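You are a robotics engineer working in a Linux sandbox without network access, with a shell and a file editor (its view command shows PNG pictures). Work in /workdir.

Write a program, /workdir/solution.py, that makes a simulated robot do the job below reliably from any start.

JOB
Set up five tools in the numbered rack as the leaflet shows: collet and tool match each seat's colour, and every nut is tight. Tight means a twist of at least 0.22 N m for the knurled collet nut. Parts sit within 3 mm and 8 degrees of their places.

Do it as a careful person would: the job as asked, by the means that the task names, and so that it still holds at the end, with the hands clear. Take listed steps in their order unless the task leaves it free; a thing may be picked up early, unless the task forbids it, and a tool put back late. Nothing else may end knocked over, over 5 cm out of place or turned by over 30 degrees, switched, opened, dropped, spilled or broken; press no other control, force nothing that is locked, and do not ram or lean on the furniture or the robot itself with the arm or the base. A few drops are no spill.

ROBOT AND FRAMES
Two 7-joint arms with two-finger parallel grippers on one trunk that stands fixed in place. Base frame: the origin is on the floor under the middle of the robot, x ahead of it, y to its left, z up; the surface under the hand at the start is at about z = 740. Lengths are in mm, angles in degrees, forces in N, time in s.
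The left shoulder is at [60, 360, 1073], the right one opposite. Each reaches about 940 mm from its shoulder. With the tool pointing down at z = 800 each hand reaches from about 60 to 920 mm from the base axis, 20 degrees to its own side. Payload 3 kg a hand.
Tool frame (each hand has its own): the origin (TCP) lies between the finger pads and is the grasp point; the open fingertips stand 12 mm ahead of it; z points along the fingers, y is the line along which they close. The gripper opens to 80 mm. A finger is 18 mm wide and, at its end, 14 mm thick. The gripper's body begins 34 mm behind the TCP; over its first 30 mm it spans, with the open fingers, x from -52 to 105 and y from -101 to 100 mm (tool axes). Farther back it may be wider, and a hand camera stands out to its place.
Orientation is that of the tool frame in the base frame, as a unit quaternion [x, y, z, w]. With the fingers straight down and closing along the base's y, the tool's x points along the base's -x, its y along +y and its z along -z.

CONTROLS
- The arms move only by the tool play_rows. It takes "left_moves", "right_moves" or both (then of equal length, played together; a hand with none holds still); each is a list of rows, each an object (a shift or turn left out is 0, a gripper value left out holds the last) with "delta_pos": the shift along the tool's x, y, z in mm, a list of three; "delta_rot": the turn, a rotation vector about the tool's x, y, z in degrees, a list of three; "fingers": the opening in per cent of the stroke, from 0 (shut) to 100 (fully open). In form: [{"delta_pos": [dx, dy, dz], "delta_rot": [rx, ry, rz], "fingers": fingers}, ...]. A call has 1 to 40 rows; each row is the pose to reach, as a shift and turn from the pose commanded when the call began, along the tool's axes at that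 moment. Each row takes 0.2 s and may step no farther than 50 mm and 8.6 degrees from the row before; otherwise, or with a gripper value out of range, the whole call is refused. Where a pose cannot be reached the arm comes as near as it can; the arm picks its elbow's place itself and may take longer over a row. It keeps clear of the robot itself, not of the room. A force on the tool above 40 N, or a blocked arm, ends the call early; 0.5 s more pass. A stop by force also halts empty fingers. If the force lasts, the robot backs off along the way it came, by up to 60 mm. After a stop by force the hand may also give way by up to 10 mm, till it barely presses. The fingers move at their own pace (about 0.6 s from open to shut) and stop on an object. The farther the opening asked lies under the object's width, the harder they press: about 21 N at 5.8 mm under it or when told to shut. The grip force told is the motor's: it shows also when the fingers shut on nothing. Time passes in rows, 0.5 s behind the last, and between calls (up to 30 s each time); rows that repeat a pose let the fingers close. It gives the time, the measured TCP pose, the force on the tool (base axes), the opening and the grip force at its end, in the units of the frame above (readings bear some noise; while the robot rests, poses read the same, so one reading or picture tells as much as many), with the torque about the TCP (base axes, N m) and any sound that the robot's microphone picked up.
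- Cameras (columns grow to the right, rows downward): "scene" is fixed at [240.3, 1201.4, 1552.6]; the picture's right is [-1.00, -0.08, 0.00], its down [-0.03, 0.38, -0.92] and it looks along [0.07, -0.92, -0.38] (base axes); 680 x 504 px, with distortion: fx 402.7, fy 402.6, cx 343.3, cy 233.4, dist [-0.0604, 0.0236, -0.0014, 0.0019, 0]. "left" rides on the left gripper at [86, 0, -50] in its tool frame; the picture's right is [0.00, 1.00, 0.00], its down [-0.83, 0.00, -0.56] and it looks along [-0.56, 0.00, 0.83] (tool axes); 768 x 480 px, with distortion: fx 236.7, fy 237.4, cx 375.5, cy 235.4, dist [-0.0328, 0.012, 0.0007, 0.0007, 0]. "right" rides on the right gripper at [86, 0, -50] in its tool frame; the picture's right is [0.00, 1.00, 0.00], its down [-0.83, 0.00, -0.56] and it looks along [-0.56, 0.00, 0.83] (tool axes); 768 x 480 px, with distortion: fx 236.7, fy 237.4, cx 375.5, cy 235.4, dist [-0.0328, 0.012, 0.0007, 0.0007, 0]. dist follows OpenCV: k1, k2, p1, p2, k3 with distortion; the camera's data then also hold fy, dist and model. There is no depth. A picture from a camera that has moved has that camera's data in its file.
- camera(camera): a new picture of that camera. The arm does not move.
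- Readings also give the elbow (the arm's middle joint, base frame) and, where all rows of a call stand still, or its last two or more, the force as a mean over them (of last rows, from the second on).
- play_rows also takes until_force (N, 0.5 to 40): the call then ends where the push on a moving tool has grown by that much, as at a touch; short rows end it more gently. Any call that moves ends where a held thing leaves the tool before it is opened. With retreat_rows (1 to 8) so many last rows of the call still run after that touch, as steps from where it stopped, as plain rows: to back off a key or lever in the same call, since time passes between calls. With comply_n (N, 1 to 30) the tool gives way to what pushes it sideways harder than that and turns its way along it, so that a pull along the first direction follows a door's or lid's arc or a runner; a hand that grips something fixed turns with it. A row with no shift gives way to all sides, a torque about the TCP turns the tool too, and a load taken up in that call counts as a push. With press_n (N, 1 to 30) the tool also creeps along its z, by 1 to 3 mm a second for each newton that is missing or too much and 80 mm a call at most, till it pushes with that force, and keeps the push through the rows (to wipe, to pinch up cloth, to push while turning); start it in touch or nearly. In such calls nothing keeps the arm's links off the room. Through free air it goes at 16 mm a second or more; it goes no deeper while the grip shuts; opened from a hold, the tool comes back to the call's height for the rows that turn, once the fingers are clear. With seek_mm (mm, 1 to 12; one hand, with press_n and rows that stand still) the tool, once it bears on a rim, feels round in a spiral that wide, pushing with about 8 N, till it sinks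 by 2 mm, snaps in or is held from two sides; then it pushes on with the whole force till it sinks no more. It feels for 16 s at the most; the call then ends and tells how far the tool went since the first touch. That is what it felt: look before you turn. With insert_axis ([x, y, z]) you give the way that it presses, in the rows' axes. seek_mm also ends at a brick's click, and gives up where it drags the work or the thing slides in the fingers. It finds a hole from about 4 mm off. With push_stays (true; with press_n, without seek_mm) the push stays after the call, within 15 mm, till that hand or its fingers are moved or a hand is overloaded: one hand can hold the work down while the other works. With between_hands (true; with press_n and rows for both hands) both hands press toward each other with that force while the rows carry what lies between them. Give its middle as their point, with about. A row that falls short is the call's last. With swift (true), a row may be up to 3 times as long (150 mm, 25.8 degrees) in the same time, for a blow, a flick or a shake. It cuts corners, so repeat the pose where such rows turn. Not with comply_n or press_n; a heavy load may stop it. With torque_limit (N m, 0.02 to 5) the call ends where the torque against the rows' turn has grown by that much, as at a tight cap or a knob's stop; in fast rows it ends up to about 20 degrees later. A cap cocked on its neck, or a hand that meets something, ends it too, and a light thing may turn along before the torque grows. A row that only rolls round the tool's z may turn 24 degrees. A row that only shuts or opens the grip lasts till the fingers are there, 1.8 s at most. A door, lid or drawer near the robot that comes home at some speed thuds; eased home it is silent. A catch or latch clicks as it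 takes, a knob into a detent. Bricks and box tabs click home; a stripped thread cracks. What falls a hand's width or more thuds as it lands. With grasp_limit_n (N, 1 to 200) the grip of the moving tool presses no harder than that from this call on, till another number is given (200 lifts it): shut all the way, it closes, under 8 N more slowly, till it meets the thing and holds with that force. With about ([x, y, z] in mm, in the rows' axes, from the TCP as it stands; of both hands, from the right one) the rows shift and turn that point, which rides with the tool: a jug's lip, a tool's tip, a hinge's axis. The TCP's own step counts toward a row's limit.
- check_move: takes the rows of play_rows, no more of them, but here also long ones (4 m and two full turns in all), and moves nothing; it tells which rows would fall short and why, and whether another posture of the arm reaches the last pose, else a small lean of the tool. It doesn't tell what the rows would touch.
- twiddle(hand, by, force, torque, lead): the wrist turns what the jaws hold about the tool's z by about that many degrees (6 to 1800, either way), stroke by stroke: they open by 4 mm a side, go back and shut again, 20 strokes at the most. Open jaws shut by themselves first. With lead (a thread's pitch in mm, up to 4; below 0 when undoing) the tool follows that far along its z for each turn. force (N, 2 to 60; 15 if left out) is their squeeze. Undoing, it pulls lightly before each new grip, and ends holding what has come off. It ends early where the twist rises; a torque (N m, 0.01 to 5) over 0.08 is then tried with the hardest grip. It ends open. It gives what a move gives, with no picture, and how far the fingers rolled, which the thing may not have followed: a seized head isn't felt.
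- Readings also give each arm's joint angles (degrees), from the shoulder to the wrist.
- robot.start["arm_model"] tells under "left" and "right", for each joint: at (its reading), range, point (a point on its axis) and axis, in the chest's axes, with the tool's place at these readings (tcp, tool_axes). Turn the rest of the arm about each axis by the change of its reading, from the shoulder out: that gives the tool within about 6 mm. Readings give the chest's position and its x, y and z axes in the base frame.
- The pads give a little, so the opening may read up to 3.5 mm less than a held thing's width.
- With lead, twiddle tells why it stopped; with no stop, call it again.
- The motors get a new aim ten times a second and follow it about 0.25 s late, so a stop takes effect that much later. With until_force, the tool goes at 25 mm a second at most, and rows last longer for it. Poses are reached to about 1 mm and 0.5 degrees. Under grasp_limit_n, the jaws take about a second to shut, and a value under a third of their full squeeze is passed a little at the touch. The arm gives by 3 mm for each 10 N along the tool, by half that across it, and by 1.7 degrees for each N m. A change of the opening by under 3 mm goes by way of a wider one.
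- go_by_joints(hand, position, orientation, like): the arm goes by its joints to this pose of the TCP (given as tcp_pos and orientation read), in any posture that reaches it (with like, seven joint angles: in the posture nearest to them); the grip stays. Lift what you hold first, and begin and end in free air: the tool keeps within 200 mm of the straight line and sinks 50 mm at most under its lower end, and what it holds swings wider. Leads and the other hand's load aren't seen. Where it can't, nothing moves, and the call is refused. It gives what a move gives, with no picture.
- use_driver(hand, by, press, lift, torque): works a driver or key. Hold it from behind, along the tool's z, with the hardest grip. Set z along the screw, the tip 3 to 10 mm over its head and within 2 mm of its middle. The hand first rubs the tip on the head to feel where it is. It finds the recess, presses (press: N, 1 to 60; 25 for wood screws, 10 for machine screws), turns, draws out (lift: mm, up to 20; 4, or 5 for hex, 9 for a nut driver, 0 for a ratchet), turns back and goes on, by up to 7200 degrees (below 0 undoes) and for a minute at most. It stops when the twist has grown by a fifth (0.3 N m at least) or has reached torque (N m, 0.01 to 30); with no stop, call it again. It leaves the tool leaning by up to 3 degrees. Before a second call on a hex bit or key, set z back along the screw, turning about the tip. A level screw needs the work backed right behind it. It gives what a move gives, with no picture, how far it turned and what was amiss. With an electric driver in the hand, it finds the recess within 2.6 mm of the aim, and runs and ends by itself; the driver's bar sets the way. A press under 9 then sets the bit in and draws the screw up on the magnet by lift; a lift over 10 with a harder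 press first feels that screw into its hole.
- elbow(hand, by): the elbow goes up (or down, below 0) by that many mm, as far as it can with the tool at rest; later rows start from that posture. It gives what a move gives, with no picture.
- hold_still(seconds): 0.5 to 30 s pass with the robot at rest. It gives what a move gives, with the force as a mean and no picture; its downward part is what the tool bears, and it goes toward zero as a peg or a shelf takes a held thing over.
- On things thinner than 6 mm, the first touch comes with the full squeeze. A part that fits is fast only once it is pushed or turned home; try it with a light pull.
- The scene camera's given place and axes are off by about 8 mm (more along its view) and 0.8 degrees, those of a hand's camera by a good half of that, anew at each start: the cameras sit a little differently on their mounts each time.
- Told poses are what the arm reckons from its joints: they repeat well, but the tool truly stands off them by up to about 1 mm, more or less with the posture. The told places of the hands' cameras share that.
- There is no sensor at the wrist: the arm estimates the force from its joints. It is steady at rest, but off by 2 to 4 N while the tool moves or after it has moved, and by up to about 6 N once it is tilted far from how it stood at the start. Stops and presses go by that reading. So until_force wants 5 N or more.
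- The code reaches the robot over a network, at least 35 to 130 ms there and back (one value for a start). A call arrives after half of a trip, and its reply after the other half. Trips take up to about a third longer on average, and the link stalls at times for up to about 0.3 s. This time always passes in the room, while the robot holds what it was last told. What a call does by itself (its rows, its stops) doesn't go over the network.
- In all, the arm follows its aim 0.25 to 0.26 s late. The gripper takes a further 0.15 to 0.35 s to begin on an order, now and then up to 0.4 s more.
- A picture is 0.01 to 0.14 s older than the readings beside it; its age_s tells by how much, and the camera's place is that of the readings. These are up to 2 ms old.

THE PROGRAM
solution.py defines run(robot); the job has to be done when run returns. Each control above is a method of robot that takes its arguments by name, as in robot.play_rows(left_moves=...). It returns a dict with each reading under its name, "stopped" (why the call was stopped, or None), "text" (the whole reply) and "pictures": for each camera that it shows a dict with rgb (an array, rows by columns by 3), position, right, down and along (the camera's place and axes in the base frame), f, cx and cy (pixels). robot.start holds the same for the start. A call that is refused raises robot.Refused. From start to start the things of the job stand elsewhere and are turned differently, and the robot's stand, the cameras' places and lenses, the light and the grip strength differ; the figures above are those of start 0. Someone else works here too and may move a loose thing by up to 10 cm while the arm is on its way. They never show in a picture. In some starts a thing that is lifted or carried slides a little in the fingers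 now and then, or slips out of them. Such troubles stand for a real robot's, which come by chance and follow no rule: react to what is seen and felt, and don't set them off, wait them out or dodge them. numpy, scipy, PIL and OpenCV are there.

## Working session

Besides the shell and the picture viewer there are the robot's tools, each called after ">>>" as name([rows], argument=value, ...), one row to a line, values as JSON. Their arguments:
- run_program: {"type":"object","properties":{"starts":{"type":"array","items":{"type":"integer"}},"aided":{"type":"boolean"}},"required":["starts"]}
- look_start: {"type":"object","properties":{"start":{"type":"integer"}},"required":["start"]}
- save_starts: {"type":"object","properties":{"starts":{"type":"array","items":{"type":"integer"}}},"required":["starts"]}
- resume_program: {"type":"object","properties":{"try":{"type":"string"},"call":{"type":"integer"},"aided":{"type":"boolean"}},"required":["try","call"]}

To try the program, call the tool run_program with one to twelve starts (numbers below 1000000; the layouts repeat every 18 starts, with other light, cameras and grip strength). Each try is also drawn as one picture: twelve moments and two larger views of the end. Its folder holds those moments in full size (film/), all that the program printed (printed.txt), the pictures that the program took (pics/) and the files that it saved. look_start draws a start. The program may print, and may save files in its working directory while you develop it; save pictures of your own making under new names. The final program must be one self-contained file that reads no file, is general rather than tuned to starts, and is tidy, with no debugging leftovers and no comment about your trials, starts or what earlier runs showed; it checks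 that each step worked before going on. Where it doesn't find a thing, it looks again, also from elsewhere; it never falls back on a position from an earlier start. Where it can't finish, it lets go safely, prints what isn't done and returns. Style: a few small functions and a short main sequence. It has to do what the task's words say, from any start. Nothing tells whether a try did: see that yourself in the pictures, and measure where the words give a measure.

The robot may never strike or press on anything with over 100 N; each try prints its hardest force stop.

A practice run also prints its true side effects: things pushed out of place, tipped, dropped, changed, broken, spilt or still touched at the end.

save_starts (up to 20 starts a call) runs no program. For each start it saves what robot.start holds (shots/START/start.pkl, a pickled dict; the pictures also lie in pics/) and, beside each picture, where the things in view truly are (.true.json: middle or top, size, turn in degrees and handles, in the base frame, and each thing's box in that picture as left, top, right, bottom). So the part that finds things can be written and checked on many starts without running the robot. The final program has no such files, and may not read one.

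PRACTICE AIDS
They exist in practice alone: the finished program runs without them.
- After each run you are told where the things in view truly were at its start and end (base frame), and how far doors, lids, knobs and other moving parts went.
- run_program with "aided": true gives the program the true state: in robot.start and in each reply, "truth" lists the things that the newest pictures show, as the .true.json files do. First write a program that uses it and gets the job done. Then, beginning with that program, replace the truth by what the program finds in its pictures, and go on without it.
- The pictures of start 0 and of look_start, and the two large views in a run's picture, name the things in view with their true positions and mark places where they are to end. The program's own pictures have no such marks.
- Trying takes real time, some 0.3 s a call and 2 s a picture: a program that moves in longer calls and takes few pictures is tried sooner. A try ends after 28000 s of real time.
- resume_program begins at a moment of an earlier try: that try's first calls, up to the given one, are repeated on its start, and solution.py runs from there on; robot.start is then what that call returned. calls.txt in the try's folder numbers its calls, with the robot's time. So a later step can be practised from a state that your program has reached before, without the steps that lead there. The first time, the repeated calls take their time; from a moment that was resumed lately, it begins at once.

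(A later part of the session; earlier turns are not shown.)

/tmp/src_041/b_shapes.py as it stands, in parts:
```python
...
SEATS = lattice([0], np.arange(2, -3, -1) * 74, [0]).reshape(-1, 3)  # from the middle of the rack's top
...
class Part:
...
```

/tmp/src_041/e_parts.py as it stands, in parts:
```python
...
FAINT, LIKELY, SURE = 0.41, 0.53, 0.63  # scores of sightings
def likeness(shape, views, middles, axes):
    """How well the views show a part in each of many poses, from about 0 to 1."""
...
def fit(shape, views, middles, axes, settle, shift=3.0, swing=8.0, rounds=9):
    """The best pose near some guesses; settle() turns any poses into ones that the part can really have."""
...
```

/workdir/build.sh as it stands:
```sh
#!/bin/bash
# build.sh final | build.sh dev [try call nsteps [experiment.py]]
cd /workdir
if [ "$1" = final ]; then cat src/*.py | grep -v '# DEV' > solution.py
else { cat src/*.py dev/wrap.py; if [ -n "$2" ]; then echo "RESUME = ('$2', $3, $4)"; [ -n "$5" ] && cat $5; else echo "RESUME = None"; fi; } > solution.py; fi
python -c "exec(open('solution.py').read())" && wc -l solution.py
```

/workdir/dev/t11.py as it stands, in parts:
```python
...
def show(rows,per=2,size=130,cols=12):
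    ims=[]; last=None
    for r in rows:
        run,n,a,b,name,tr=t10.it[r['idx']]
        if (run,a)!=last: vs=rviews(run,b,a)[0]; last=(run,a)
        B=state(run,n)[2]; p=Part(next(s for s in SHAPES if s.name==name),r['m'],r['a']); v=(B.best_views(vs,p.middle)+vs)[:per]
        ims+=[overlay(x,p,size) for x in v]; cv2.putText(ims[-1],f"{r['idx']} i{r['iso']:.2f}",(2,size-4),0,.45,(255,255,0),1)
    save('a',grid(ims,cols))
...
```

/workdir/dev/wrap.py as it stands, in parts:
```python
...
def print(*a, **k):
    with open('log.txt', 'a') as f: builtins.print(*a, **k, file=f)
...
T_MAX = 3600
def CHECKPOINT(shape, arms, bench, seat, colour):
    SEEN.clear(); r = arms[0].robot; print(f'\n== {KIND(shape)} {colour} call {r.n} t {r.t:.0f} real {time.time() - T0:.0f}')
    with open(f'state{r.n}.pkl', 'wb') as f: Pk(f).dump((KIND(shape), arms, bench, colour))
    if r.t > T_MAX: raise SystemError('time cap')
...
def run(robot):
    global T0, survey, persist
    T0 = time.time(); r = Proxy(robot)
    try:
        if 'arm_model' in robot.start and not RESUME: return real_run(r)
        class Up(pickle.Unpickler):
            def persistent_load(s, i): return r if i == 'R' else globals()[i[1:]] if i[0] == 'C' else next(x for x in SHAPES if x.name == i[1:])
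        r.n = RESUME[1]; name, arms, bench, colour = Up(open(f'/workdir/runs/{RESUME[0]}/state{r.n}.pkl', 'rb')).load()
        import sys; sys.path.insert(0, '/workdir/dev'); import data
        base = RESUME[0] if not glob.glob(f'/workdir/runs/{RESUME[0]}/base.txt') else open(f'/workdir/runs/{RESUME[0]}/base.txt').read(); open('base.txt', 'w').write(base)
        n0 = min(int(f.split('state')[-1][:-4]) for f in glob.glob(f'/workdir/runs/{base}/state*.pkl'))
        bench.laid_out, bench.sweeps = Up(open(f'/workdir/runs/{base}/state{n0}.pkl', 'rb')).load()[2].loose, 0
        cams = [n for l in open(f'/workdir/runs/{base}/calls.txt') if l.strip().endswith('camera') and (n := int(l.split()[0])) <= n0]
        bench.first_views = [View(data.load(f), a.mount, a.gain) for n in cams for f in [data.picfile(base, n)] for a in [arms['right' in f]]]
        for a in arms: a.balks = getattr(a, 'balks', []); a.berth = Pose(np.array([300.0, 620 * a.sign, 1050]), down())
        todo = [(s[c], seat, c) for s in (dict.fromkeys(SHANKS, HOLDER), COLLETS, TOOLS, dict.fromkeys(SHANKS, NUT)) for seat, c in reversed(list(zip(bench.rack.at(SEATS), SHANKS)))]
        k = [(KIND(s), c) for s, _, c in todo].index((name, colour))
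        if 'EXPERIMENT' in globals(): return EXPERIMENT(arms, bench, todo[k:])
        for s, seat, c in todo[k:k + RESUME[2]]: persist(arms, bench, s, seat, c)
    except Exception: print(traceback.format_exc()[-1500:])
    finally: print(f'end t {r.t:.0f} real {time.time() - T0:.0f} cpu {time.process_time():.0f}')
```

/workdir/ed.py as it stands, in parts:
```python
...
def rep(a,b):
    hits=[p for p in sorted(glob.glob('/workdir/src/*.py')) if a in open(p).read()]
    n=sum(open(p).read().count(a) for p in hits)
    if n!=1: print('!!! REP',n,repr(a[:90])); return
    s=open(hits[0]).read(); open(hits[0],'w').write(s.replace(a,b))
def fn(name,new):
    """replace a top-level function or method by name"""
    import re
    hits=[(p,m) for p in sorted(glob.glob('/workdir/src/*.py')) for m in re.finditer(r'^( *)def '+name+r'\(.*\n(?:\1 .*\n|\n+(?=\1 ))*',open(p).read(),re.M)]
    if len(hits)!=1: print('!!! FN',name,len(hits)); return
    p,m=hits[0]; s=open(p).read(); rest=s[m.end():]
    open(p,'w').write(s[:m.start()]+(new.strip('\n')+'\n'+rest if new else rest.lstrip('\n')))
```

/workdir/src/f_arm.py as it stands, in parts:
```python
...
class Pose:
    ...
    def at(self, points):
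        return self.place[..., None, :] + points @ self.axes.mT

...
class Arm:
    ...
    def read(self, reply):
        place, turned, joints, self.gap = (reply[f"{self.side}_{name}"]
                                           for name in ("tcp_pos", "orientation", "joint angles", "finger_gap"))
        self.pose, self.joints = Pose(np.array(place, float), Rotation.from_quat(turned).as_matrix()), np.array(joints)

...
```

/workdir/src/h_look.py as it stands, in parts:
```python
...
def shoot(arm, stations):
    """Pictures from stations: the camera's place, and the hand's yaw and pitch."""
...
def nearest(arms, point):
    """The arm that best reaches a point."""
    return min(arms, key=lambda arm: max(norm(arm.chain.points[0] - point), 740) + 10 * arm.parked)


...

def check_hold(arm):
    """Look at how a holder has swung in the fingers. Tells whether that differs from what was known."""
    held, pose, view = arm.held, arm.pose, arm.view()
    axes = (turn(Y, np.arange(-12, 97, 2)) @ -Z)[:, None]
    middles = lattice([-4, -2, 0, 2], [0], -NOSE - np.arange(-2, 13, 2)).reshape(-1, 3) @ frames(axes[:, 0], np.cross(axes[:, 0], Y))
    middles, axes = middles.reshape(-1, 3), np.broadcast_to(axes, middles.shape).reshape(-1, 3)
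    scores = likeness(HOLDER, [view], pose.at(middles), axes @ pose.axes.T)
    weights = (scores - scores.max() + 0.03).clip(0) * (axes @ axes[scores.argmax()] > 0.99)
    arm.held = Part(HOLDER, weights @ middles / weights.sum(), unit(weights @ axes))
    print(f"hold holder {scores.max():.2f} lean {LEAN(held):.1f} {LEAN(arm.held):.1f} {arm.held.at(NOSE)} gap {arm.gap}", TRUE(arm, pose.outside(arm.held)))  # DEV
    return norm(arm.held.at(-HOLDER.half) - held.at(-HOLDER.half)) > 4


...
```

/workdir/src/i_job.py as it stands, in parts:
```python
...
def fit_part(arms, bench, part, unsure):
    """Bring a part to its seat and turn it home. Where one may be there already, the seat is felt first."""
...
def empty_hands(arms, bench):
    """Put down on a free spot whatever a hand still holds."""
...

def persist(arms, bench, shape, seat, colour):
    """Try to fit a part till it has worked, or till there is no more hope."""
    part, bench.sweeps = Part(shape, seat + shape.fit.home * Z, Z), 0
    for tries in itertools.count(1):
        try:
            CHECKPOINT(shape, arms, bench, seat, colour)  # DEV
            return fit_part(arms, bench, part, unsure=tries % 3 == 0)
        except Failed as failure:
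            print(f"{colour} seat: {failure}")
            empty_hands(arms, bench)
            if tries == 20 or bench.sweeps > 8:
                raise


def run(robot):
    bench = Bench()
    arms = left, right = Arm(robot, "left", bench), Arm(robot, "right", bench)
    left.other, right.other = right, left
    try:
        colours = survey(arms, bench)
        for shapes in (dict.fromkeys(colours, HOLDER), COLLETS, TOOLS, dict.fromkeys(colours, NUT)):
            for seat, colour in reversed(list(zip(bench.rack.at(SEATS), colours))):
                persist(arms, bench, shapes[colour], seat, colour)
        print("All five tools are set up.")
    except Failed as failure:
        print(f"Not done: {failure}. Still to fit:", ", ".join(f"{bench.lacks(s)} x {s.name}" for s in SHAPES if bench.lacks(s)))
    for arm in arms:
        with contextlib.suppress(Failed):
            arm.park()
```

```bash
cd /workdir; cat src/d_fixtures.py
```

```text
# ---------------------------------------------------------------- finding the fixtures

@dataclass
class Fixture:
    """A thing that stands flat on the bench: the middle of its top and its turn."""
    top: np.ndarray
    yaw: float

    def at(self, points):
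        return self.top + points @ turn(Z, self.yaw).T


def outline(half_x, half_y):
    along = np.linspace(-0.95, 0.95, 8)
    corners = np.vstack([lattice(along, [-1, 1], [0]).reshape(-1, 3), lattice([-1, 1], along, [0]).reshape(-1, 3)])
    return corners * [half_x, half_y, 0]


def rectangle(material, half_x, half_y):
    """Marks of a rectangle: its material lies just inside of its outline, and not just outside."""
    return [(material, outline(half_x + d, half_y + d), -np.sign(d) / 2) for d in (-7, -2, 2, 7)]


def find_fixture(views, height, marks, near=None):
    """Where marks (material, points, weight) on a level face fit the views best, and how well."""
    corner, cell = np.array([200.0, -700.0]), 2.0
    plane = lattice(corner[0] + cell * np.arange(500), corner[1] + cell * np.arange(700), [height])[:, :, 0]
    maps = {material: fused(views, material, plane) for material in {mark[0] for mark in marks}}
    best = (0, near or Fixture(np.array([650, 0, height]), 0.0))
    rounds = [((30, 30), 2, 3, 0.5)] if near else [((300, 560), 8, 30, 3), ((12, 90), 2, 3, 0.5)]
    for reach, step, swing, notch in rounds + [((4, 4), 0.5, 1, 0.2)]:
        found = best[1]
        tops = found.top + lattice(*(np.arange(-r, r, step) for r in reach), [0]).reshape(-1, 3)
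        for yaw in found.yaw + np.arange(-swing, swing + notch, notch):
            score = 0
            for material, points, weight in marks:
                cells = np.float32((tops[:, None, :2] + (points @ turn(Z, yaw).T)[:, :2] - corner) / cell)
                score = score + weight * sample(maps[material], cells[..., ::-1]).mean(1)
            if score.max() > best[0]:
                best = (score.max(), Fixture(tops[score.argmax()], yaw))
    return best


def find_rack(views, near=None):
    marks = [(colour, LABELS, 1) for colour in SHANKS if colour != "white"]
    marks += [(colour, LABELS - 37 * Y, -1) for colour in SHANKS if colour != "white"]
    beyond = lattice([-25, 0, 25], [-240, -220, 220, 240], [0]).reshape(-1, 3)
    marks += [("yellow", np.vstack([SEATS - 21 * Y, SEATS + 21 * Y]), 1), ("white", LABELS - 37 * Y, 1), ("steel", beyond, -1)]
    return find_fixture(views, RACK_TOP, marks + 3 * rectangle("steel", 42, 190), near)


def find_leaflet(views):
    """The middle of the leaflet's foot."""
    foot = lattice([0], np.linspace(-205, 205, 42), [0]).reshape(-1, 3)
    inner, outer = (lattice([6, 12], np.r_[ends, -ends], [0]).reshape(-1, 3) for ends in np.array([[190, 200, 208], [213, 221, 231]]))
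    marks = [("wood", foot + d * X, -np.sign(d) / 2) for d in (-9, -2, 2, 9)]
    return find_fixture(views, TABLE, marks + [("wood", inner, -0.6), ("wood", outer, 0.6), ("steel", foot + 130 * X, 0.5)])


def read_labels(views, rack):
    """The colour of each seat's label."""
    window = rack.at(LABELS[:, None] + lattice(range(-12, 13, 3), range(-15, 16, 3), [0]).reshape(-1, 3))
    looks = {colour: fused(views, colour, window).mean(1) * (colour != "white") for colour in SHANKS}
    return max(itertools.permutations(SHANKS), key=lambda order: sum(looks[c][i] for i, c in enumerate(order)))


def label_sightings(views, rack, colours, reach):
    """The middle of each coloured label in each view that shows all of it: (view, label number, pixel)."""
    window = lattice(np.arange(-7 - reach, 7.1 + reach, 0.5), np.arange(-10 - reach, 10.1 + reach, 0.5), [0])
    for view, (number, colour) in itertools.product(views, enumerate(colours)):
        points = rack.at(LABELS[number] + window.reshape(-1, 3))
        pixels = view.pixels(points)
        weight = view.looks_like(colour, pixels) ** 2
        steep = unit(view.eye - points[0])[2] > 0.55
        if colour != "white" and steep and sample(view.clear, pixels).min() > 0.9 and 500 < weight.sum() < 1500:
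            yield view, number, view.pixels(weight @ points / weight.sum())


def calibrate(views, rack, colours):
    """How a camera really sits on its mount, and where it then sees the rack, from the rack's labels."""
    def apply(guess):
        for view in views:
            view.remount(guess[:6])
        return Fixture(rack.top + np.r_[guess[6:8], 0], rack.yaw + guess[8])

    def misses(guess):
        labels = apply(guess).at(LABELS)
        errors = [(view.pixels(labels[number]) - pixel) / 0.4 for view, number, pixel in sightings]
        return np.r_[np.ravel(errors), guess / spread]

    spread = np.array([8, 8, 8, 0.8, 0.8, 0.8, 20, 20, 2])
    guess = np.zeros(9)
    for reach in (9, 4, 3):
        sightings = list(label_sightings(views, apply(guess), colours, reach))
        guess = least_squares(misses, guess, lambda g: approx_fprime(g, misses, spread / 100), loss="soft_l1").x
    calibrate.info = (len(sightings), np.std(misses(guess)[:-9]) * 0.4, np.sqrt(np.diag(np.linalg.inv((lambda J: J.T @ J)(approx_fprime(guess, misses, spread / 100))))))  # DEV
    return guess[:6], apply(guess)


def grown(relief, margin):
    """A map of heights with all things wider by a margin."""
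    return cv2.dilate(relief, disc(round(margin / Bench.CELL)))


def depth_into(relief, points):
    """How deep sets of points reach into a map of heights."""
    return (relief[Bench.cells(points)] - points[..., 2]).max(-1)


class Bench:
    """The fixtures and the loose parts on the bench, with a map of how high things reach."""
    CORNER, CELL = np.array([150.0, -800.0]), 2.0
    GRID = lattice(CORNER[0] + CELL * np.arange(500), CORNER[1] + CELL * np.arange(820), [TABLE])[:, :, 0]

    def __init__(self):
        self.rack = self.stand = self.block = self.leaflet = self.last_seen = None
        self.loose, self.seated, self.mirages, self.fumbles = [], [], [], []
        self.first_views, self.laid_out, self.sweeps = [], [], 0
        self.solid = self.footing = np.float32(self.GRID[..., 2])
        self.clutter = self.solid + 130

    def note_fixtures(self, views):
        """Map the rack and what stands round it; a thing that doesn't show stays where it was last seen."""
        def seen(found, least, known):
            print("fixture", found)  # DEV
            return found[1] if found[0] > least else known

        self.stand = seen(find_fixture(views, TABLE + 18, rectangle("slate", 119, 47)), 0.5 if self.stand else -1, self.stand)
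        self.block = seen(find_fixture(views, RACK_TOP, rectangle("blue", 104, 74.5)), 0.3, self.block)
        self.leaflet = seen(find_leaflet(views), 0.9, self.leaflet)
        self.solid = np.float32(self.GRID[..., 2])
        self.add(self.rack, 43, 191, -68)
        self.add(self.rack, 18, 191)
        self.add(self.rack, 13, 215, -60)
        for end in self.rack.at(np.outer([-184, 184], Y)):
            self.add(Fixture(end, self.rack.yaw), 43, 7)
        self.add(self.rack, 9, 175, 7)
        self.add(self.stand, 120, 48)
        if self.block:
            self.add(self.block, 105, 75.5)
        if self.leaflet:
            self.add(Fixture(self.leaflet.at(146 * X), self.leaflet.yaw), 150, 216, 260, slope=np.tan(np.radians(60)))
        self.footing = self.solid  # as yet without the edges of the rack's top, under which the fingers can reach
        self.add(self.rack, 43, 191)

    def add(self, fixture, half_x, half_y, height=0, slope=0):
        local = (self.GRID - fixture.top) @ turn(Z, fixture.yaw)
        inside = (abs(local[..., :2]) <= [half_x, half_y]).all(2)
        self.solid = np.maximum(self.solid, np.float32(inside * (fixture.top[2] + height + slope * local[..., 0])))

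    @classmethod
    def cells(cls, points):
        return tuple(((points[..., i] - cls.CORNER[i]) / cls.CELL + 0.5).astype(int).clip(0, cls.GRID.shape[i] - 1) for i in (0, 1))

    def area(self):
        return np.array([275, self.rack.top[1] - 620]), np.array([990, self.rack.top[1] + 530])

    def rim(self):
        low, high = self.area()
        return ((self.GRID[..., :2] < low + 40) | (self.GRID[..., :2] > high)).any(2)

    def spare(self, shape):
        return [part for part in self.loose if part.shape is shape]

    def lacks(self, shape):
        return (len(SEATS) if shape in (HOLDER, NUT) else 1) - sum(part.shape is shape for part in self.seated)

    def misses(self, shape):
        return self.lacks(shape) > len(self.spare(shape))

    def has_room(self, part):
        return self.misses(part.shape) and not any(overlap(part, other) for other in self.loose)

    def rules_out(self, part):
        """Whether a sighting hangs in the air or is inside of something."""
        if part.in_stand():
            return norm((self.stand.at(HOLES) - part.middle)[:, :2]).min() > 7
        cloud = part.cloud()
        buried = np.median(self.footing[self.cells(cloud)] - cloud[:, 2]) > 0
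        return buried or self.floor(cloud).max() < cloud[:, 2].min() - 8 or any(overlap(part, other) for other in self.seated)

    def credit(self, part):
        """A sighting's score, less for each time that it came to nothing."""
        return part.score - 0.1 * sum(other.shape is part.shape and norm(other.middle - part.middle) < 12 for other in self.mirages)

    def note(self, part):
        self.loose.append(part)
        self.clutter[norm(self.GRID[..., :2] - part.middle[:2]) < part.shape.half + 22] = TABLE

    def lose(self, part):
        """Forget where a part is, all but that it is to be looked for round there."""
        (self.loose if part in self.loose else self.seated).remove(part)
        self.last_seen = part.middle

    def doubt(self, part):
        self.mirages.append(part)
        self.lose(part)

    def floor(self, points):
        return self.solid[self.cells(points)]

    def bears(self, points):
        """Whether there is a level face right under points."""
        cells = [self.cells(points + shift * X) for shift in (-4, 0, 4)]
        before, here, beyond = (np.array([self.solid[cell], self.footing[cell]]) for cell in cells)
        return ((abs(here - points[..., 2] - 4) < 11) & ((here == before) | (here == beyond))).any(0)

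    def relief(self, without=(), under_rack=False):
        heights = np.maximum(self.footing if under_rack else self.solid, self.clutter)
        for part in self.loose if under_rack else self.loose + self.seated:
            if part not in without:
                cloud = part.cloud()
                np.maximum.at(heights, self.cells(cloud), np.float32(cloud[:, 2]))
        return heights

    def note_clutter(self, views):
        """Whatever else hides the wood from every side is taken to stand there."""
        self.clutter[:] = TABLE
        standing = ~ndimage.binary_dilation(self.relief() > TABLE, disc(8))
        for height in range(4, 61, 8):
            points = self.GRID[standing] + height * Z
            standing[standing] = np.max([view.bare(view.pixels(points)) for view in views], 0) < 0.6
            standing = ndimage.binary_opening(standing, disc(1))
            self.clutter[ndimage.binary_dilation(standing, disc(2))] = TABLE + height + 6

    def way_out(self, points):
        """A short shift along the bench after which no fixture is right above some points."""
        solid = grown(self.solid, 2)
        for shifts in (circle(distance, 24) for distance in range(0, 90, 4)):
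            if (free := depth_into(solid, points + shifts[:, None]) < 25).any():
                return 1.5 * shifts[free][(shifts[free] @ shifts[free].sum(0)).argmax()]
        return np.zeros(3)

    def open_ways(self, start, end):
        """Level ways between two places, first those that keep a load best off the fixtures and the bench's edges."""
        risk = 0.06 + cv2.GaussianBlur(np.float32(self.rim() | (self.solid > TABLE)), None, 20)
        steps = np.vstack([np.zeros(3), circle(75, 12), circle(150, 12)])
        corners = np.array([[start, start + a, end + b, end] for a in steps for b in steps])
        corners[..., 2] = min(start[2], end[2])
        legs = np.linspace(corners[:, :-1], corners[:, 1:], 20, endpoint=False, axis=2)
        costs = (risk[self.cells(legs)].mean(2) * norm(np.diff(corners, axis=1))).sum(1)
        return legs[costs.argsort()].reshape(len(costs), -1, 3)

    def hidden(self, points, eye, parts):
        """Whether a fixture or one of some parts is between points and an eye."""
        lines = np.linspace(points, eye, 70)
        cells, heights = self.cells(lines), lines[..., 2]
        inside = heights < np.where(heights > RACK_TOP - 8, self.solid[cells], self.footing[cells])
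        for part in parts:
            near = norm(lines - part.middle) < part.shape.half + 20
            inside[near] |= (norm(lines[near, None] - part.core()) < part.shape.core_radii).any(1)
        return inside.any(0)

    def best_views(self, views, point, count=4):
        """The nearest views that have a free line of sight to a point."""
        def shows(view):
            framed = sample(view.clear, view.pixels(point + circle(9, 4))).min() > 0.9
            return framed and not self.hidden(point[None] + 6 * Z, view.eye, self.seated)[0]

        return list(itertools.islice(filter(shows, sorted(views, key=lambda view: norm(view.eye - point))), count))
```

```bash
cd /workdir; cat > /tmp/e1.py <<'EOF'
from ed import *
rep('''def check_hold(arm):''', '''def unseen(arms, bench, parts):
    """Look along the rack. Tells which of the parts that ought to stick out of their holders don't show."""
    arm, views = nearest(arms, bench.rack.top), []
    for eye in bench.rack.at(np.array([[-90, 80 * arm.sign, 230], [-90, -80 * arm.sign, 230]])):
        with contextlib.suppress(Failed):
            views += map(arm.view, shoot(arm, [(eye, 0, 10)]))
    print("review", *(f"{likeness(part.shape, views, part.middle[None], part.axis[None])[0]:.2f}" for part in parts))  # DEV
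    return [part for part in parts if likeness(part.shape, views, part.middle[None], part.axis[None])[0] < FAINT]


def check_hold(arm):''')
fn('persist', '''def persist(arms, bench, part, colour):
    """Try to fit a part till it has worked, or till there is no more hope."""
    bench.sweeps = 0
    for tries in itertools.count(1):
        try:
            CHECKPOINT(part.shape, arms, bench, colour)  # DEV
            return fit_part(arms, bench, part, unsure=tries % 3 == 0)
        except Failed as failure:
            print(f"{colour} seat: {failure}")
            empty_hands(arms, bench)
            if tries == 20 or bench.sweeps > 8:
                raise


def fit_all(arms, bench, colours, shapes):
    """Give each seat the part for its colour, then see again to any that doesn't show there."""
    parts = {Part(shapes[colour], seat + shapes[colour].fit.home * Z, Z): colour for seat, colour in zip(bench.rack.at(SEATS), colours)}
    for part in reversed(parts):
        persist(arms, bench, part, parts[part])
    for part in unseen(arms, bench, parts) if HOLDER not in shapes.values() else []:
        persist(arms, bench, part, parts[part])
''')
rep('''            for seat, colour in reversed(list(zip(bench.rack.at(SEATS), colours))):
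                persist(arms, bench, shapes[colour], seat, colour)
''', '''            fit_all(arms, bench, colours, shapes)
''')
EOF
PYTHONPATH=. python /tmp/e1.py; cat ed.py; tail -45 src/i_job.py
python - <<'EOF'
import re
s=open('/workdir/dev/wrap.py').read()
s=s.replace("def CHECKPOINT(shape, arms, bench, seat, colour):","def CHECKPOINT(shape, arms, bench, colour):")
s=s.replace("persist(arms, bench, s, seat, c)","persist(arms, bench, Part(s, seat + s.fit.home * Z, Z), c)")
open('/workdir/dev/wrap.py','w').write(s)
s=open('/workdir/dev/drops.py').read()
s=s.replace("arms, bench, shape, seat, colour","arms, bench, part, colour")
open('/workdir/dev/drops.py','w').write(s)
EOF
cat dev/nutset.py; cat ver.py; cat src/g_plan.py
```

```text
import glob
def rep(a,b):
    hits=[p for p in sorted(glob.glob('/workdir/src/*.py')) if a in open(p).read()]
    n=sum(open(p).read().count(a) for p in hits)
    if n!=1: print('!!! REP',n,repr(a[:90])); return
    s=open(hits[0]).read(); open(hits[0],'w').write(s.replace(a,b))
def fn(name,new):
    """replace a top-level function or method by name"""
    import re
    hits=[(p,m) for p in sorted(glob.glob('/workdir/src/*.py')) for m in re.finditer(r'^( *)def '+name+r'\(.*\n(?:\1 .*\n|\n+(?=\1 ))*',open(p).read(),re.M)]
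    if len(hits)!=1: print('!!! FN',name,len(hits)); return
    p,m=hits[0]; s=open(p).read(); rest=s[m.end():]
    open(p,'w').write(s[:m.start()]+(new.strip('\n')+'\n'+rest if new else rest.lstrip('\n')))
    """Put down on a free spot whatever a hand still holds."""
    for arm in 2 * arms:
        if arm.held:
            tilts = (0, 90, 60, 30) if arm.held.shape.half < 20 else (90, 60, 30)
            with contextlib.suppress(Failed):
                put_down(arm, *(free_places(bench, arm.held.shape, tilt) for tilt in tilts))


def persist(arms, bench, part, colour):
    """Try to fit a part till it has worked, or till there is no more hope."""
    bench.sweeps = 0
    for tries in itertools.count(1):
        try:
            CHECKPOINT(part.shape, arms, bench, colour)  # DEV
            return fit_part(arms, bench, part, unsure=tries % 3 == 0)
        except Failed as failure:
            print(f"{colour} seat: {failure}")
            empty_hands(arms, bench)
            if tries == 20 or bench.sweeps > 8:
                raise


def fit_all(arms, bench, colours, shapes):
    """Give each seat the part for its colour, then see again to any that doesn't show there."""
    parts = {Part(shapes[colour], seat + shapes[colour].fit.home * Z, Z): colour for seat, colour in zip(bench.rack.at(SEATS), colours)}
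    for part in reversed(parts):
        persist(arms, bench, part, parts[part])
    for part in unseen(arms, bench, parts) if HOLDER not in shapes.values() else []:
        persist(arms, bench, part, parts[part])


def run(robot):
    bench = Bench()
    arms = left, right = Arm(robot, "left", bench), Arm(robot, "right", bench)
    left.other, right.other = right, left
    try:
        colours = survey(arms, bench)
        for shapes in (dict.fromkeys(colours, HOLDER), COLLETS, TOOLS, dict.fromkeys(colours, NUT)):
            fit_all(arms, bench, colours, shapes)
        print("All five tools are set up.")
    except Failed as failure:
        print(f"Not done: {failure}. Still to fit:", ", ".join(f"{bench.lacks(s)} x {s.name}" for s in SHAPES if bench.lacks(s)))
    for arm in arms:
        with contextlib.suppress(Failed):
            arm.park()
__name__='x'; exec(open('/workdir/dev/ds.py').read())
def nutset():
    out=[]
    for d in sorted(glob.glob('/workdir/runs/0[23]*')):
        run=d.split('/')[-1]
        if not glob.glob(d+'/truth.txt') or not glob.glob(d+'/log.txt'): continue
        txt=open(d+'/log.txt').read(); T=dict(ast.literal_eval(l) for l in open(d+'/truth.txt'))
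        for m in re.finditer(r'\[(\d+)\] \[(\d+)\] inspect nut \[(.*?)\] \[(.*?)\]',txt):
            mid,ax=(np.array(m[k].split(),float) for k in (3,4))
            if abs(ax[2])>.9: continue
            c=[t for n in (int(m[1]),int(m[2])) for t in T.get(n,[]) if 'nut' in t[0] and norm(np.array(t[1])-mid)<15]
            if c and len(c[0])>3: out.append((run,int(m[1]),int(m[2]),mid,ax,c[0]))
    return out
def nviews(run,ns):
    arms=state(run)[1]; return [View(load(f),a.mount,a.gain) for n in ns for f in [picfile(run,n)] for a in [arms['right' in f]]]
exec(open('/workdir/dev/nutset.py').read())
from PIL import Image
rows=[]
for arg in sys.argv[1:]:
    run,x,y=arg.split(','); mid=np.array([float(x),float(y),880]); best=None
    pts=mid+lattice([-30,30],[-175,175],[-60,45]).reshape(-1,3)
    for f in sorted(glob.glob(f'/workdir/runs/{run}/pics/*[tT].png'),key=lambda f:-int(f.split('/')[-1].split('_')[0])):
        v=View.__new__(View); v.picture=load(f); v.remount(np.zeros(6)); px=v.pixels(mid+SEATS)
        if (px>5).all() and (px<[763,430]).all(): break
    px=v.pixels(pts); lo,hi=px.min(0),px.max(0); c=(lo+hi)/2; k=min(620/(hi-lo)[0],400/(hi-lo)[1])
    im=cv2.warpAffine(v.picture['rgb'],np.array([[k,0,320-k*c[0]],[0,k,200-k*c[1]]]),(640,400),flags=cv2.INTER_CUBIC); cv2.putText(im,run+' '+f.split('/')[-1],(4,18),0,.6,(255,0,255),2)
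    fs=sorted(glob.glob(f'/workdir/runs/{run}/film/*'))
    rows.append(np.hstack([im]+[np.array(Image.open(g).convert('RGB').crop((90,185,250,285)).resize((640,400),Image.LANCZOS)) for g in fs[-2:]]))
save('a',np.vstack(rows))


# ---------------------------------------------------------------- choosing how to take a part

NOSE, NOSE_WIDTH = 45, 24.5  # how far from its middle a holder is taken, and how thick it is there


@dataclass(eq=False)
class Grip:
    held: Part  # in the tool frame
    width: float
    cost: float = 0.0
    level: bool = False  # whether it takes a lying part as if that lay level
    play: float = 11.0  # how much wider than the part the fingers open


def pinch(shape, height, lean, width, cost=0.0, shallow=False):
    """A grip across a part's axis with the fingers leaning from it; a shallow one keeps them off the bench under it."""
    axis, across = turn(Y, -lean) @ -Z, turn(Y, -lean) @ X * np.sign(lean)
    overhang = shallow * max(0, (FINGER @ across).max() - width / 2 + 2)
    return Grip(Part(shape, overhang * across - height * axis, axis), width, cost + abs(lean) / 30, shallow)


def grips(shape):
    """The grips with which a part can be put into its place."""
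    if shape is HOLDER:
        return [pinch(shape, NOSE, lean, NOSE_WIDTH) for lean in range(-90, 1, 10)]
    tool = shape in TOOLS.values()
    bite, width = (7.5, 33) if shape is NUT else (26, 2 * shape.radii.max()) if tool else (10, 18.4)
    lying = () if shape is NUT else (60, 70, 80, 90) if tool else (45, 55, 65)
    return ([pinch(shape, shape.half - bite + (FINGER @ turn(Y, -lean) @ Z).max(), lean, width, abs(lean - 1) / 30)
             for lean in range(-60, 51, 10)]
            + [pinch(shape, 13, side * lean, width, 5 - lean / 30, True) for side in (1, -1) for lean in lying])


def spare_grips(shape):
    """Further grips, with which a part can be taken to a better spot: across it, or from end to end of it or its flange."""
    if shape is HOLDER:
        return ([Grip(Part(shape, 28.7 * Z - 15.5 * axis, axis), 18, 3, True) for axis in (Y, -Y)]
                + [pinch(shape, height, side * lean, width, cost) for side in (1, -1) for lean in range(60, 121, 15)
                   for height, width, cost in ((14, 45.5, 0), (-6, 30, 0.5), (-14, 28, 1))])
    radius = shape.radii.max()
    return ([Grip(Part(shape, (reach - radius) * Z, axis), 2 * shape.half, reach / 3, True)
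             for reach in np.array([14, 17]) + radius / 5 for axis in (Y, -Y) if shape.half < 20]
            + [pinch(shape, (80 - lean) / 9, side * lean, 2 * radius, 1, True) for side in (1, -1) for lean in range(45, 136, 15)])


def odd_grips(shape):
    """Grips for a part in a tight spot. It may lie askew between the fingers, which turn it as they close."""
    radius, slender = shape.radii.max(), shape.half > 20
    heights = {HOLDER: (-10, 14), NUT: (0,)}.get(shape, np.array([-0.35, 0.1, 0.45]) * shape.half)
    leans = [(lean, 2) for lean in (63, 68, 78, 90, 105, 120, 130, 136, 142)] + [(lean, 0.7 * radius) for lean in (80, 90, 100)]
    for height, (lean, above), skew in itertools.product(heights, leans, range(0, 360, 15)):
        axis, below = turn(Y, -lean) @ turn(X, skew) @ -Z, turn(Y, -lean) @ X
        held = Part(shape, max(0, (FINGER @ below).max() - radius + above) * below - height * axis, axis)
        cloud, endwise = held.cloud(), abs(axis[1]) > 0.99
        between = cloud[(abs(cloud[:, 0]) < 10) & (cloud[:, 2] < 14), 1]
        width = 2 * shape.half if endwise else 0.9 * min(2 * radius, 26)
        if np.ptp(between) < 77 and (endwise or not slender or abs(axis[1]) < 0.8):
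            held.middle -= (between.min() + between.max()) / 2 * Y
            yield Grip(held, width, 8 * abs(axis[1]) * norm(axis[::2]) + np.ptp(between) / 20 + above / 3, shape is not HOLDER,
                       min(np.ptp(between) + 11, 80) - width)


def upended(grip):
    """The same grip on a part that is the other way up."""
    return replace(grip, held=replace(grip.held, axis=-grip.held.axis), width=grip.width - 2.5, play=grip.play + 2.5)


def levelled(part):
    """A part that lies a little aslant as it would lie if it were tipped level."""
    if abs(part.axis[2]) > 0.35:
        return part
    axis, radius = unit(part.axis * [1, 1, 0]), part.shape.radii.max()
    return replace(part, middle=part.middle + radius * part.axis[2] * axis + (radius - part.shape.depth(part.axis)) * Z, axis=axis)


def hand_poses(held, part):
    """The poses of the hand, spun round a part's axis, in which what it holds is where the part is."""
    level = np.cross(part.axis, Z) + 1e-4 * Y
    axes = frames(part.axis, level).T @ turn(Z, np.arange(0, 360, 10)) @ frames(held.axis, Y + 1e-4 * X)
    return Pose(part.middle - axes @ held.middle, axes)


def surroundings(bench, parts):
    """Maps of what is round some parts, one for the palm and one for the fingers: with the least margin, then with wider ones."""
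    maps = [bench.relief(parts), bench.relief(parts, under_rack=parts[0].middle[2] < TABLE + 22)]
    return [[grown(relief, margin) + np.where(relief > TABLE, rise, min(rise, 1.5)) for relief in maps]
            for margin, rise in ((2, 1), (12, 3), (6, 3), (4, 2))]


def intrusion(poses, gap, maps):
    return np.maximum(depth_into(maps[0], poses.at(PALM)), depth_into(maps[1], poses.at(np.vstack(fingers(gap)))))


def crowding(poses, gap, reliefs):
    """The cost of how near the hand comes to other things: without end where it would touch them."""
    rolls = abs(poses.axes[:, 2, 1])
    costs = np.where((rolls < 0.52) & (poses.axes[:, 2, 2] < 0.1), 6 * rolls, np.inf)
    for back, chosen in ((0, True), (15, rolls > 0.1), (35, rolls > 0.1)):
        chosen = chosen & (costs < np.inf)
        costs[chosen] += np.where(intrusion((poses + back * upward(poses))[chosen], gap, reliefs[0]) > 0, np.inf, 0)
    close = costs < np.inf
    for maps, cost in zip(reliefs[1:], (0.5, 1.0, 2.0)):
        close[close] = intrusion(poses[close], gap, maps) > 0
        costs[close] += cost
    return costs


def upward(poses):
    """The way up that keeps a part midway between the fingers."""
    return unit(Z - poses.axes[..., 2:, 1] * poses.axes[..., 1])


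def strain(arm, poses, reliefs):
    """The cost of how awkward poses are for an arm, how near its forearm comes to things, and how often the like has failed."""
    joints, costs = arm.chain.solve(poses)
    nearness = np.interp(depth_into(reliefs[1][0], arm.chain.forearm(joints)), [-25, 0], [0, 2], right=np.inf)
    repeats = sum((norm(poses.place - fumble.place) < 15) * (2 + 2 * (poses.angle(fumble) < 15)) for fumble in arm.bench.fumbles)
    return np.maximum(costs, arm.reluctance(poses + 60 * Z)) + nearness + repeats


def best_poses(arms, ways, parts):
    """For each arm and grip, the cost and the pose of the best way to have the hand at one of some parts."""
    bench, reliefs = arms[0].bench, surroundings(arms[0].bench, parts)
    options = [joined(*(hand_poses(grip.held, levelled(part) if grip.level else part) for part in parts)) for grip in ways]
    tight = np.concatenate([crowding(poses, grip.width + grip.play, reliefs) for grip, poses in zip(ways, options)])
    poses, found = joined(*options)[tight < np.inf], []
    for arm in arms:
        costs = tight.copy()
        if len(poses.place):
            costs[tight < np.inf] += strain(arm, poses, reliefs) + poses.angle(arm.pose) / (90 if len(arms) == 1 else 600)
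        found += [(row.min(), poses[row.argmin()]) for row, poses in zip(costs.reshape(len(ways), -1), options)]
    return found


@dataclass
class Plan:
    cost: float
    arm: Arm
    part: Part
    grip: Grip
    pose: Pose
    ways: list
    goals: list


def best_plan(arms, parts, ways, goals):
    """The best way to take one of some parts to one of some goals; its cost is without end if there is none."""
    plans = [Plan(grip.cost + cost + 0.3 * arm.parked, arm, part, grip, pose, ways, goals) for part in parts
             for (arm, grip), (cost, pose) in zip(itertools.product(arms, ways), best_poses(arms, ways, [part]))]
    plans = sorted(plans, key=lambda plan: plan.cost)[:100]
    likely = [grip for grip in ways if any(plan.grip is grip for plan in plans)]
    puts = dict(zip(itertools.product(arms, likely), best_poses(arms, likely, goals)))
    return min((replace(plan, cost=plan.cost + puts[plan.arm, plan.grip][0]) for plan in plans), key=lambda plan: plan.cost)


def best_route(arms, parts, goal):
    """The best plan toward a goal: straight there, or to a spot from which that is easy, or else to any free spot."""
    shape, bench = goal.shape, arms[0].bench
    direct = best_plan(arms, parts, grips(shape), [goal])
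    if direct.cost < (6 if shape is HOLDER else np.inf):
        return direct
    places = free_places(bench, shape, 90)
    costs = [best_plan(arms, [place], grips(shape), [goal]).cost for place in places]
    handy = [place for place, cost in zip(places, costs) if cost <= min(costs) + 1]
    relay = best_plan(arms, parts, spare_grips(shape), handy)
    if direct.cost < relay.cost + 3:
        return direct
    any_grips = [*spare_grips(shape), *odd_grips(shape)]
    for ways, goals in ((any_grips, handy), (any_grips, places + free_places(bench, shape, 112)),
                        (list(map(upended, grips(shape))), free_places(bench, shape, 180))):
        if relay.cost == np.inf:
            relay = best_plan(arms, parts, ways, goals)
    return relay


@dataclass
class Push:
    cost: float
    arm: Arm
    pose: Pose
    gap: float
    shift: np.ndarray


def roomier(bench, part, relief):
    """For each way in which a part can slide to where there is more room: shifts along it, and what each is worth."""
    heights, core = np.float32(bench.relief([part]) - part.middle[2]), part.core()
    crowd = cv2.GaussianBlur(heights.clip(0, 8) * 3, None, 6) + cv2.GaussianBlur(heights.clip(0, 50) / 2, None, 25)
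    for shifts in circle(1, 36)[:, None] * np.arange(0, 181, 6)[:, None]:
        free = np.cumprod(depth_into(relief, core + shifts[:, None]) <= max(depth_into(relief, core), 0))
        falls = bench.floor(part.middle + 1.2 * shifts) < part.middle[2] - 40
        worth = -crowd[Bench.cells(core + shifts[:, None])].mean(1) - norm(shifts) / 80 - 6 * falls
        worth = (worth - worth[0]) * free
        if worth.max() > 1:
            yield shifts[:worth.argmax() + 1], worth[:worth.argmax() + 1]


def pushes(arms, part):
    """The ways to push a part to where there is more room, or else to drag it by its top, with both fingers or with one."""
    reliefs, cloud = surroundings(arms[0].bench, [part]), part.cloud() - part.middle
    bottom, top = cloud[:, 2].min(), cloud[:, 2].max()
    hands = (0, 0), (0, 20), (0, -20), (1, 15), (-1, -15)  # which finger pushes, and the hand's roll
    for (shifts, worths), (side, roll) in itertools.product(roomier(arms[0].bench, part, reliefs[0][1]), hands):
        way, aside, gap = unit(shifts[-1]), unit(np.cross(Z, shifts[-1])), 80 * abs(side)
        rear = ((cloud[abs(cloud @ aside) < 20] @ way).min() - 18) * way + (bottom + 2) * Z
        spots = [rear + offset * aside for offset in (0, -4, 4, -8, 8)] + [(top - 1.5) * Z]
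        axes = np.array([frames(Z, way).T @ down(yaw + swing, pitch) @ turn(X, roll) for yaw in range(0, 360, 90)
                         for swing in (-20, 0, 20) for pitch in (-25, 0, 25, 42, 52)])
        tips = axes @ [0, 47 * side, TIP] - 9 * axes[..., 0] * np.sign(axes[:, 2:, 0].round(2))
        tips[:, 2] = (axes[:, 2] @ np.vstack(fingers(gap)).T).min(1)
        poses = joined(*(Pose(part.middle + spot - tips, axes) for spot in spots))
        costs = np.repeat([0, 0.5, 0.5, 2, 2, 8], len(axes)) + 3 * abs(poses.axes[..., 1] @ way * (poses.axes[..., 1] @ aside))
        leeway = np.repeat(5 * [max(0.75 * (top - bottom) - 2, top - bottom - 6)] + [0.3], len(axes))
        gains, reach = best_strokes(poses, gap, leeway, zip(shifts, worths), reliefs[0])
        poses, costs, reach = (values[gains > -np.inf] for values in (poses + reach * Z, costs - gains, reach))
        for arm in arms if len(costs) else []:
            total = costs + strain(arm, poses, reliefs) + abs(roll) / 30
            yield Push(total.min(), arm, poses[total.argmin()], gap, reach[total.argmin()] * [1, 1, 0])


def best_strokes(poses, gap, leeway, stages, maps):
    """What a stroke from each pose gains at best, and its shift, with the lift within a leeway that keeps the hand clear."""
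    lifts, gains, reach = np.zeros(len(leeway)), np.full(len(leeway), -np.inf), np.zeros((len(leeway), 3))
    for shift, worth in stages:
        low = lifts < leeway
        lifts[low] = np.maximum(lifts[low], intrusion(poses[low] + shift, gap, maps))
        better = (lifts < leeway) & (worth - lifts / 5 > gains) & (worth > 0.5 and norm(shift) > 10)
        gains[better], reach[better] = worth - lifts[better] / 5, shift + lifts[better, None] * Z
    return gains, reach


def free_places(bench, shape, tilt):
    """Ways to put a part down at a tilt on a free spot that both hands reach."""
    room = ndimage.distance_transform_edt((bench.relief() <= TABLE) & ~bench.rim()) * Bench.CELL
    merit = room.clip(0, 60 + shape.half) - norm(Bench.GRID - [430, 0, TABLE]) / 6
    spot = Bench.GRID[np.unravel_index(merit.argmax(), merit.shape)]
    axes = circle(np.sin(np.radians(tilt)), 8 if tilt % 180 else 1) + np.cos(np.radians(tilt)) * Z
    return [Part(shape, spot + shape.depth(axis) * Z, axis) for axis in axes]
```

```bash
cd /workdir; ./build.sh final; grep -n "DEV\|CHECKPOINT\|TRUE(" solution.py; awk 'length>135' solution.py | wc -l; awk '{ if (length>m) m=length } END {print m}' solution.py
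```

```text
1721 solution.py
1
136
```

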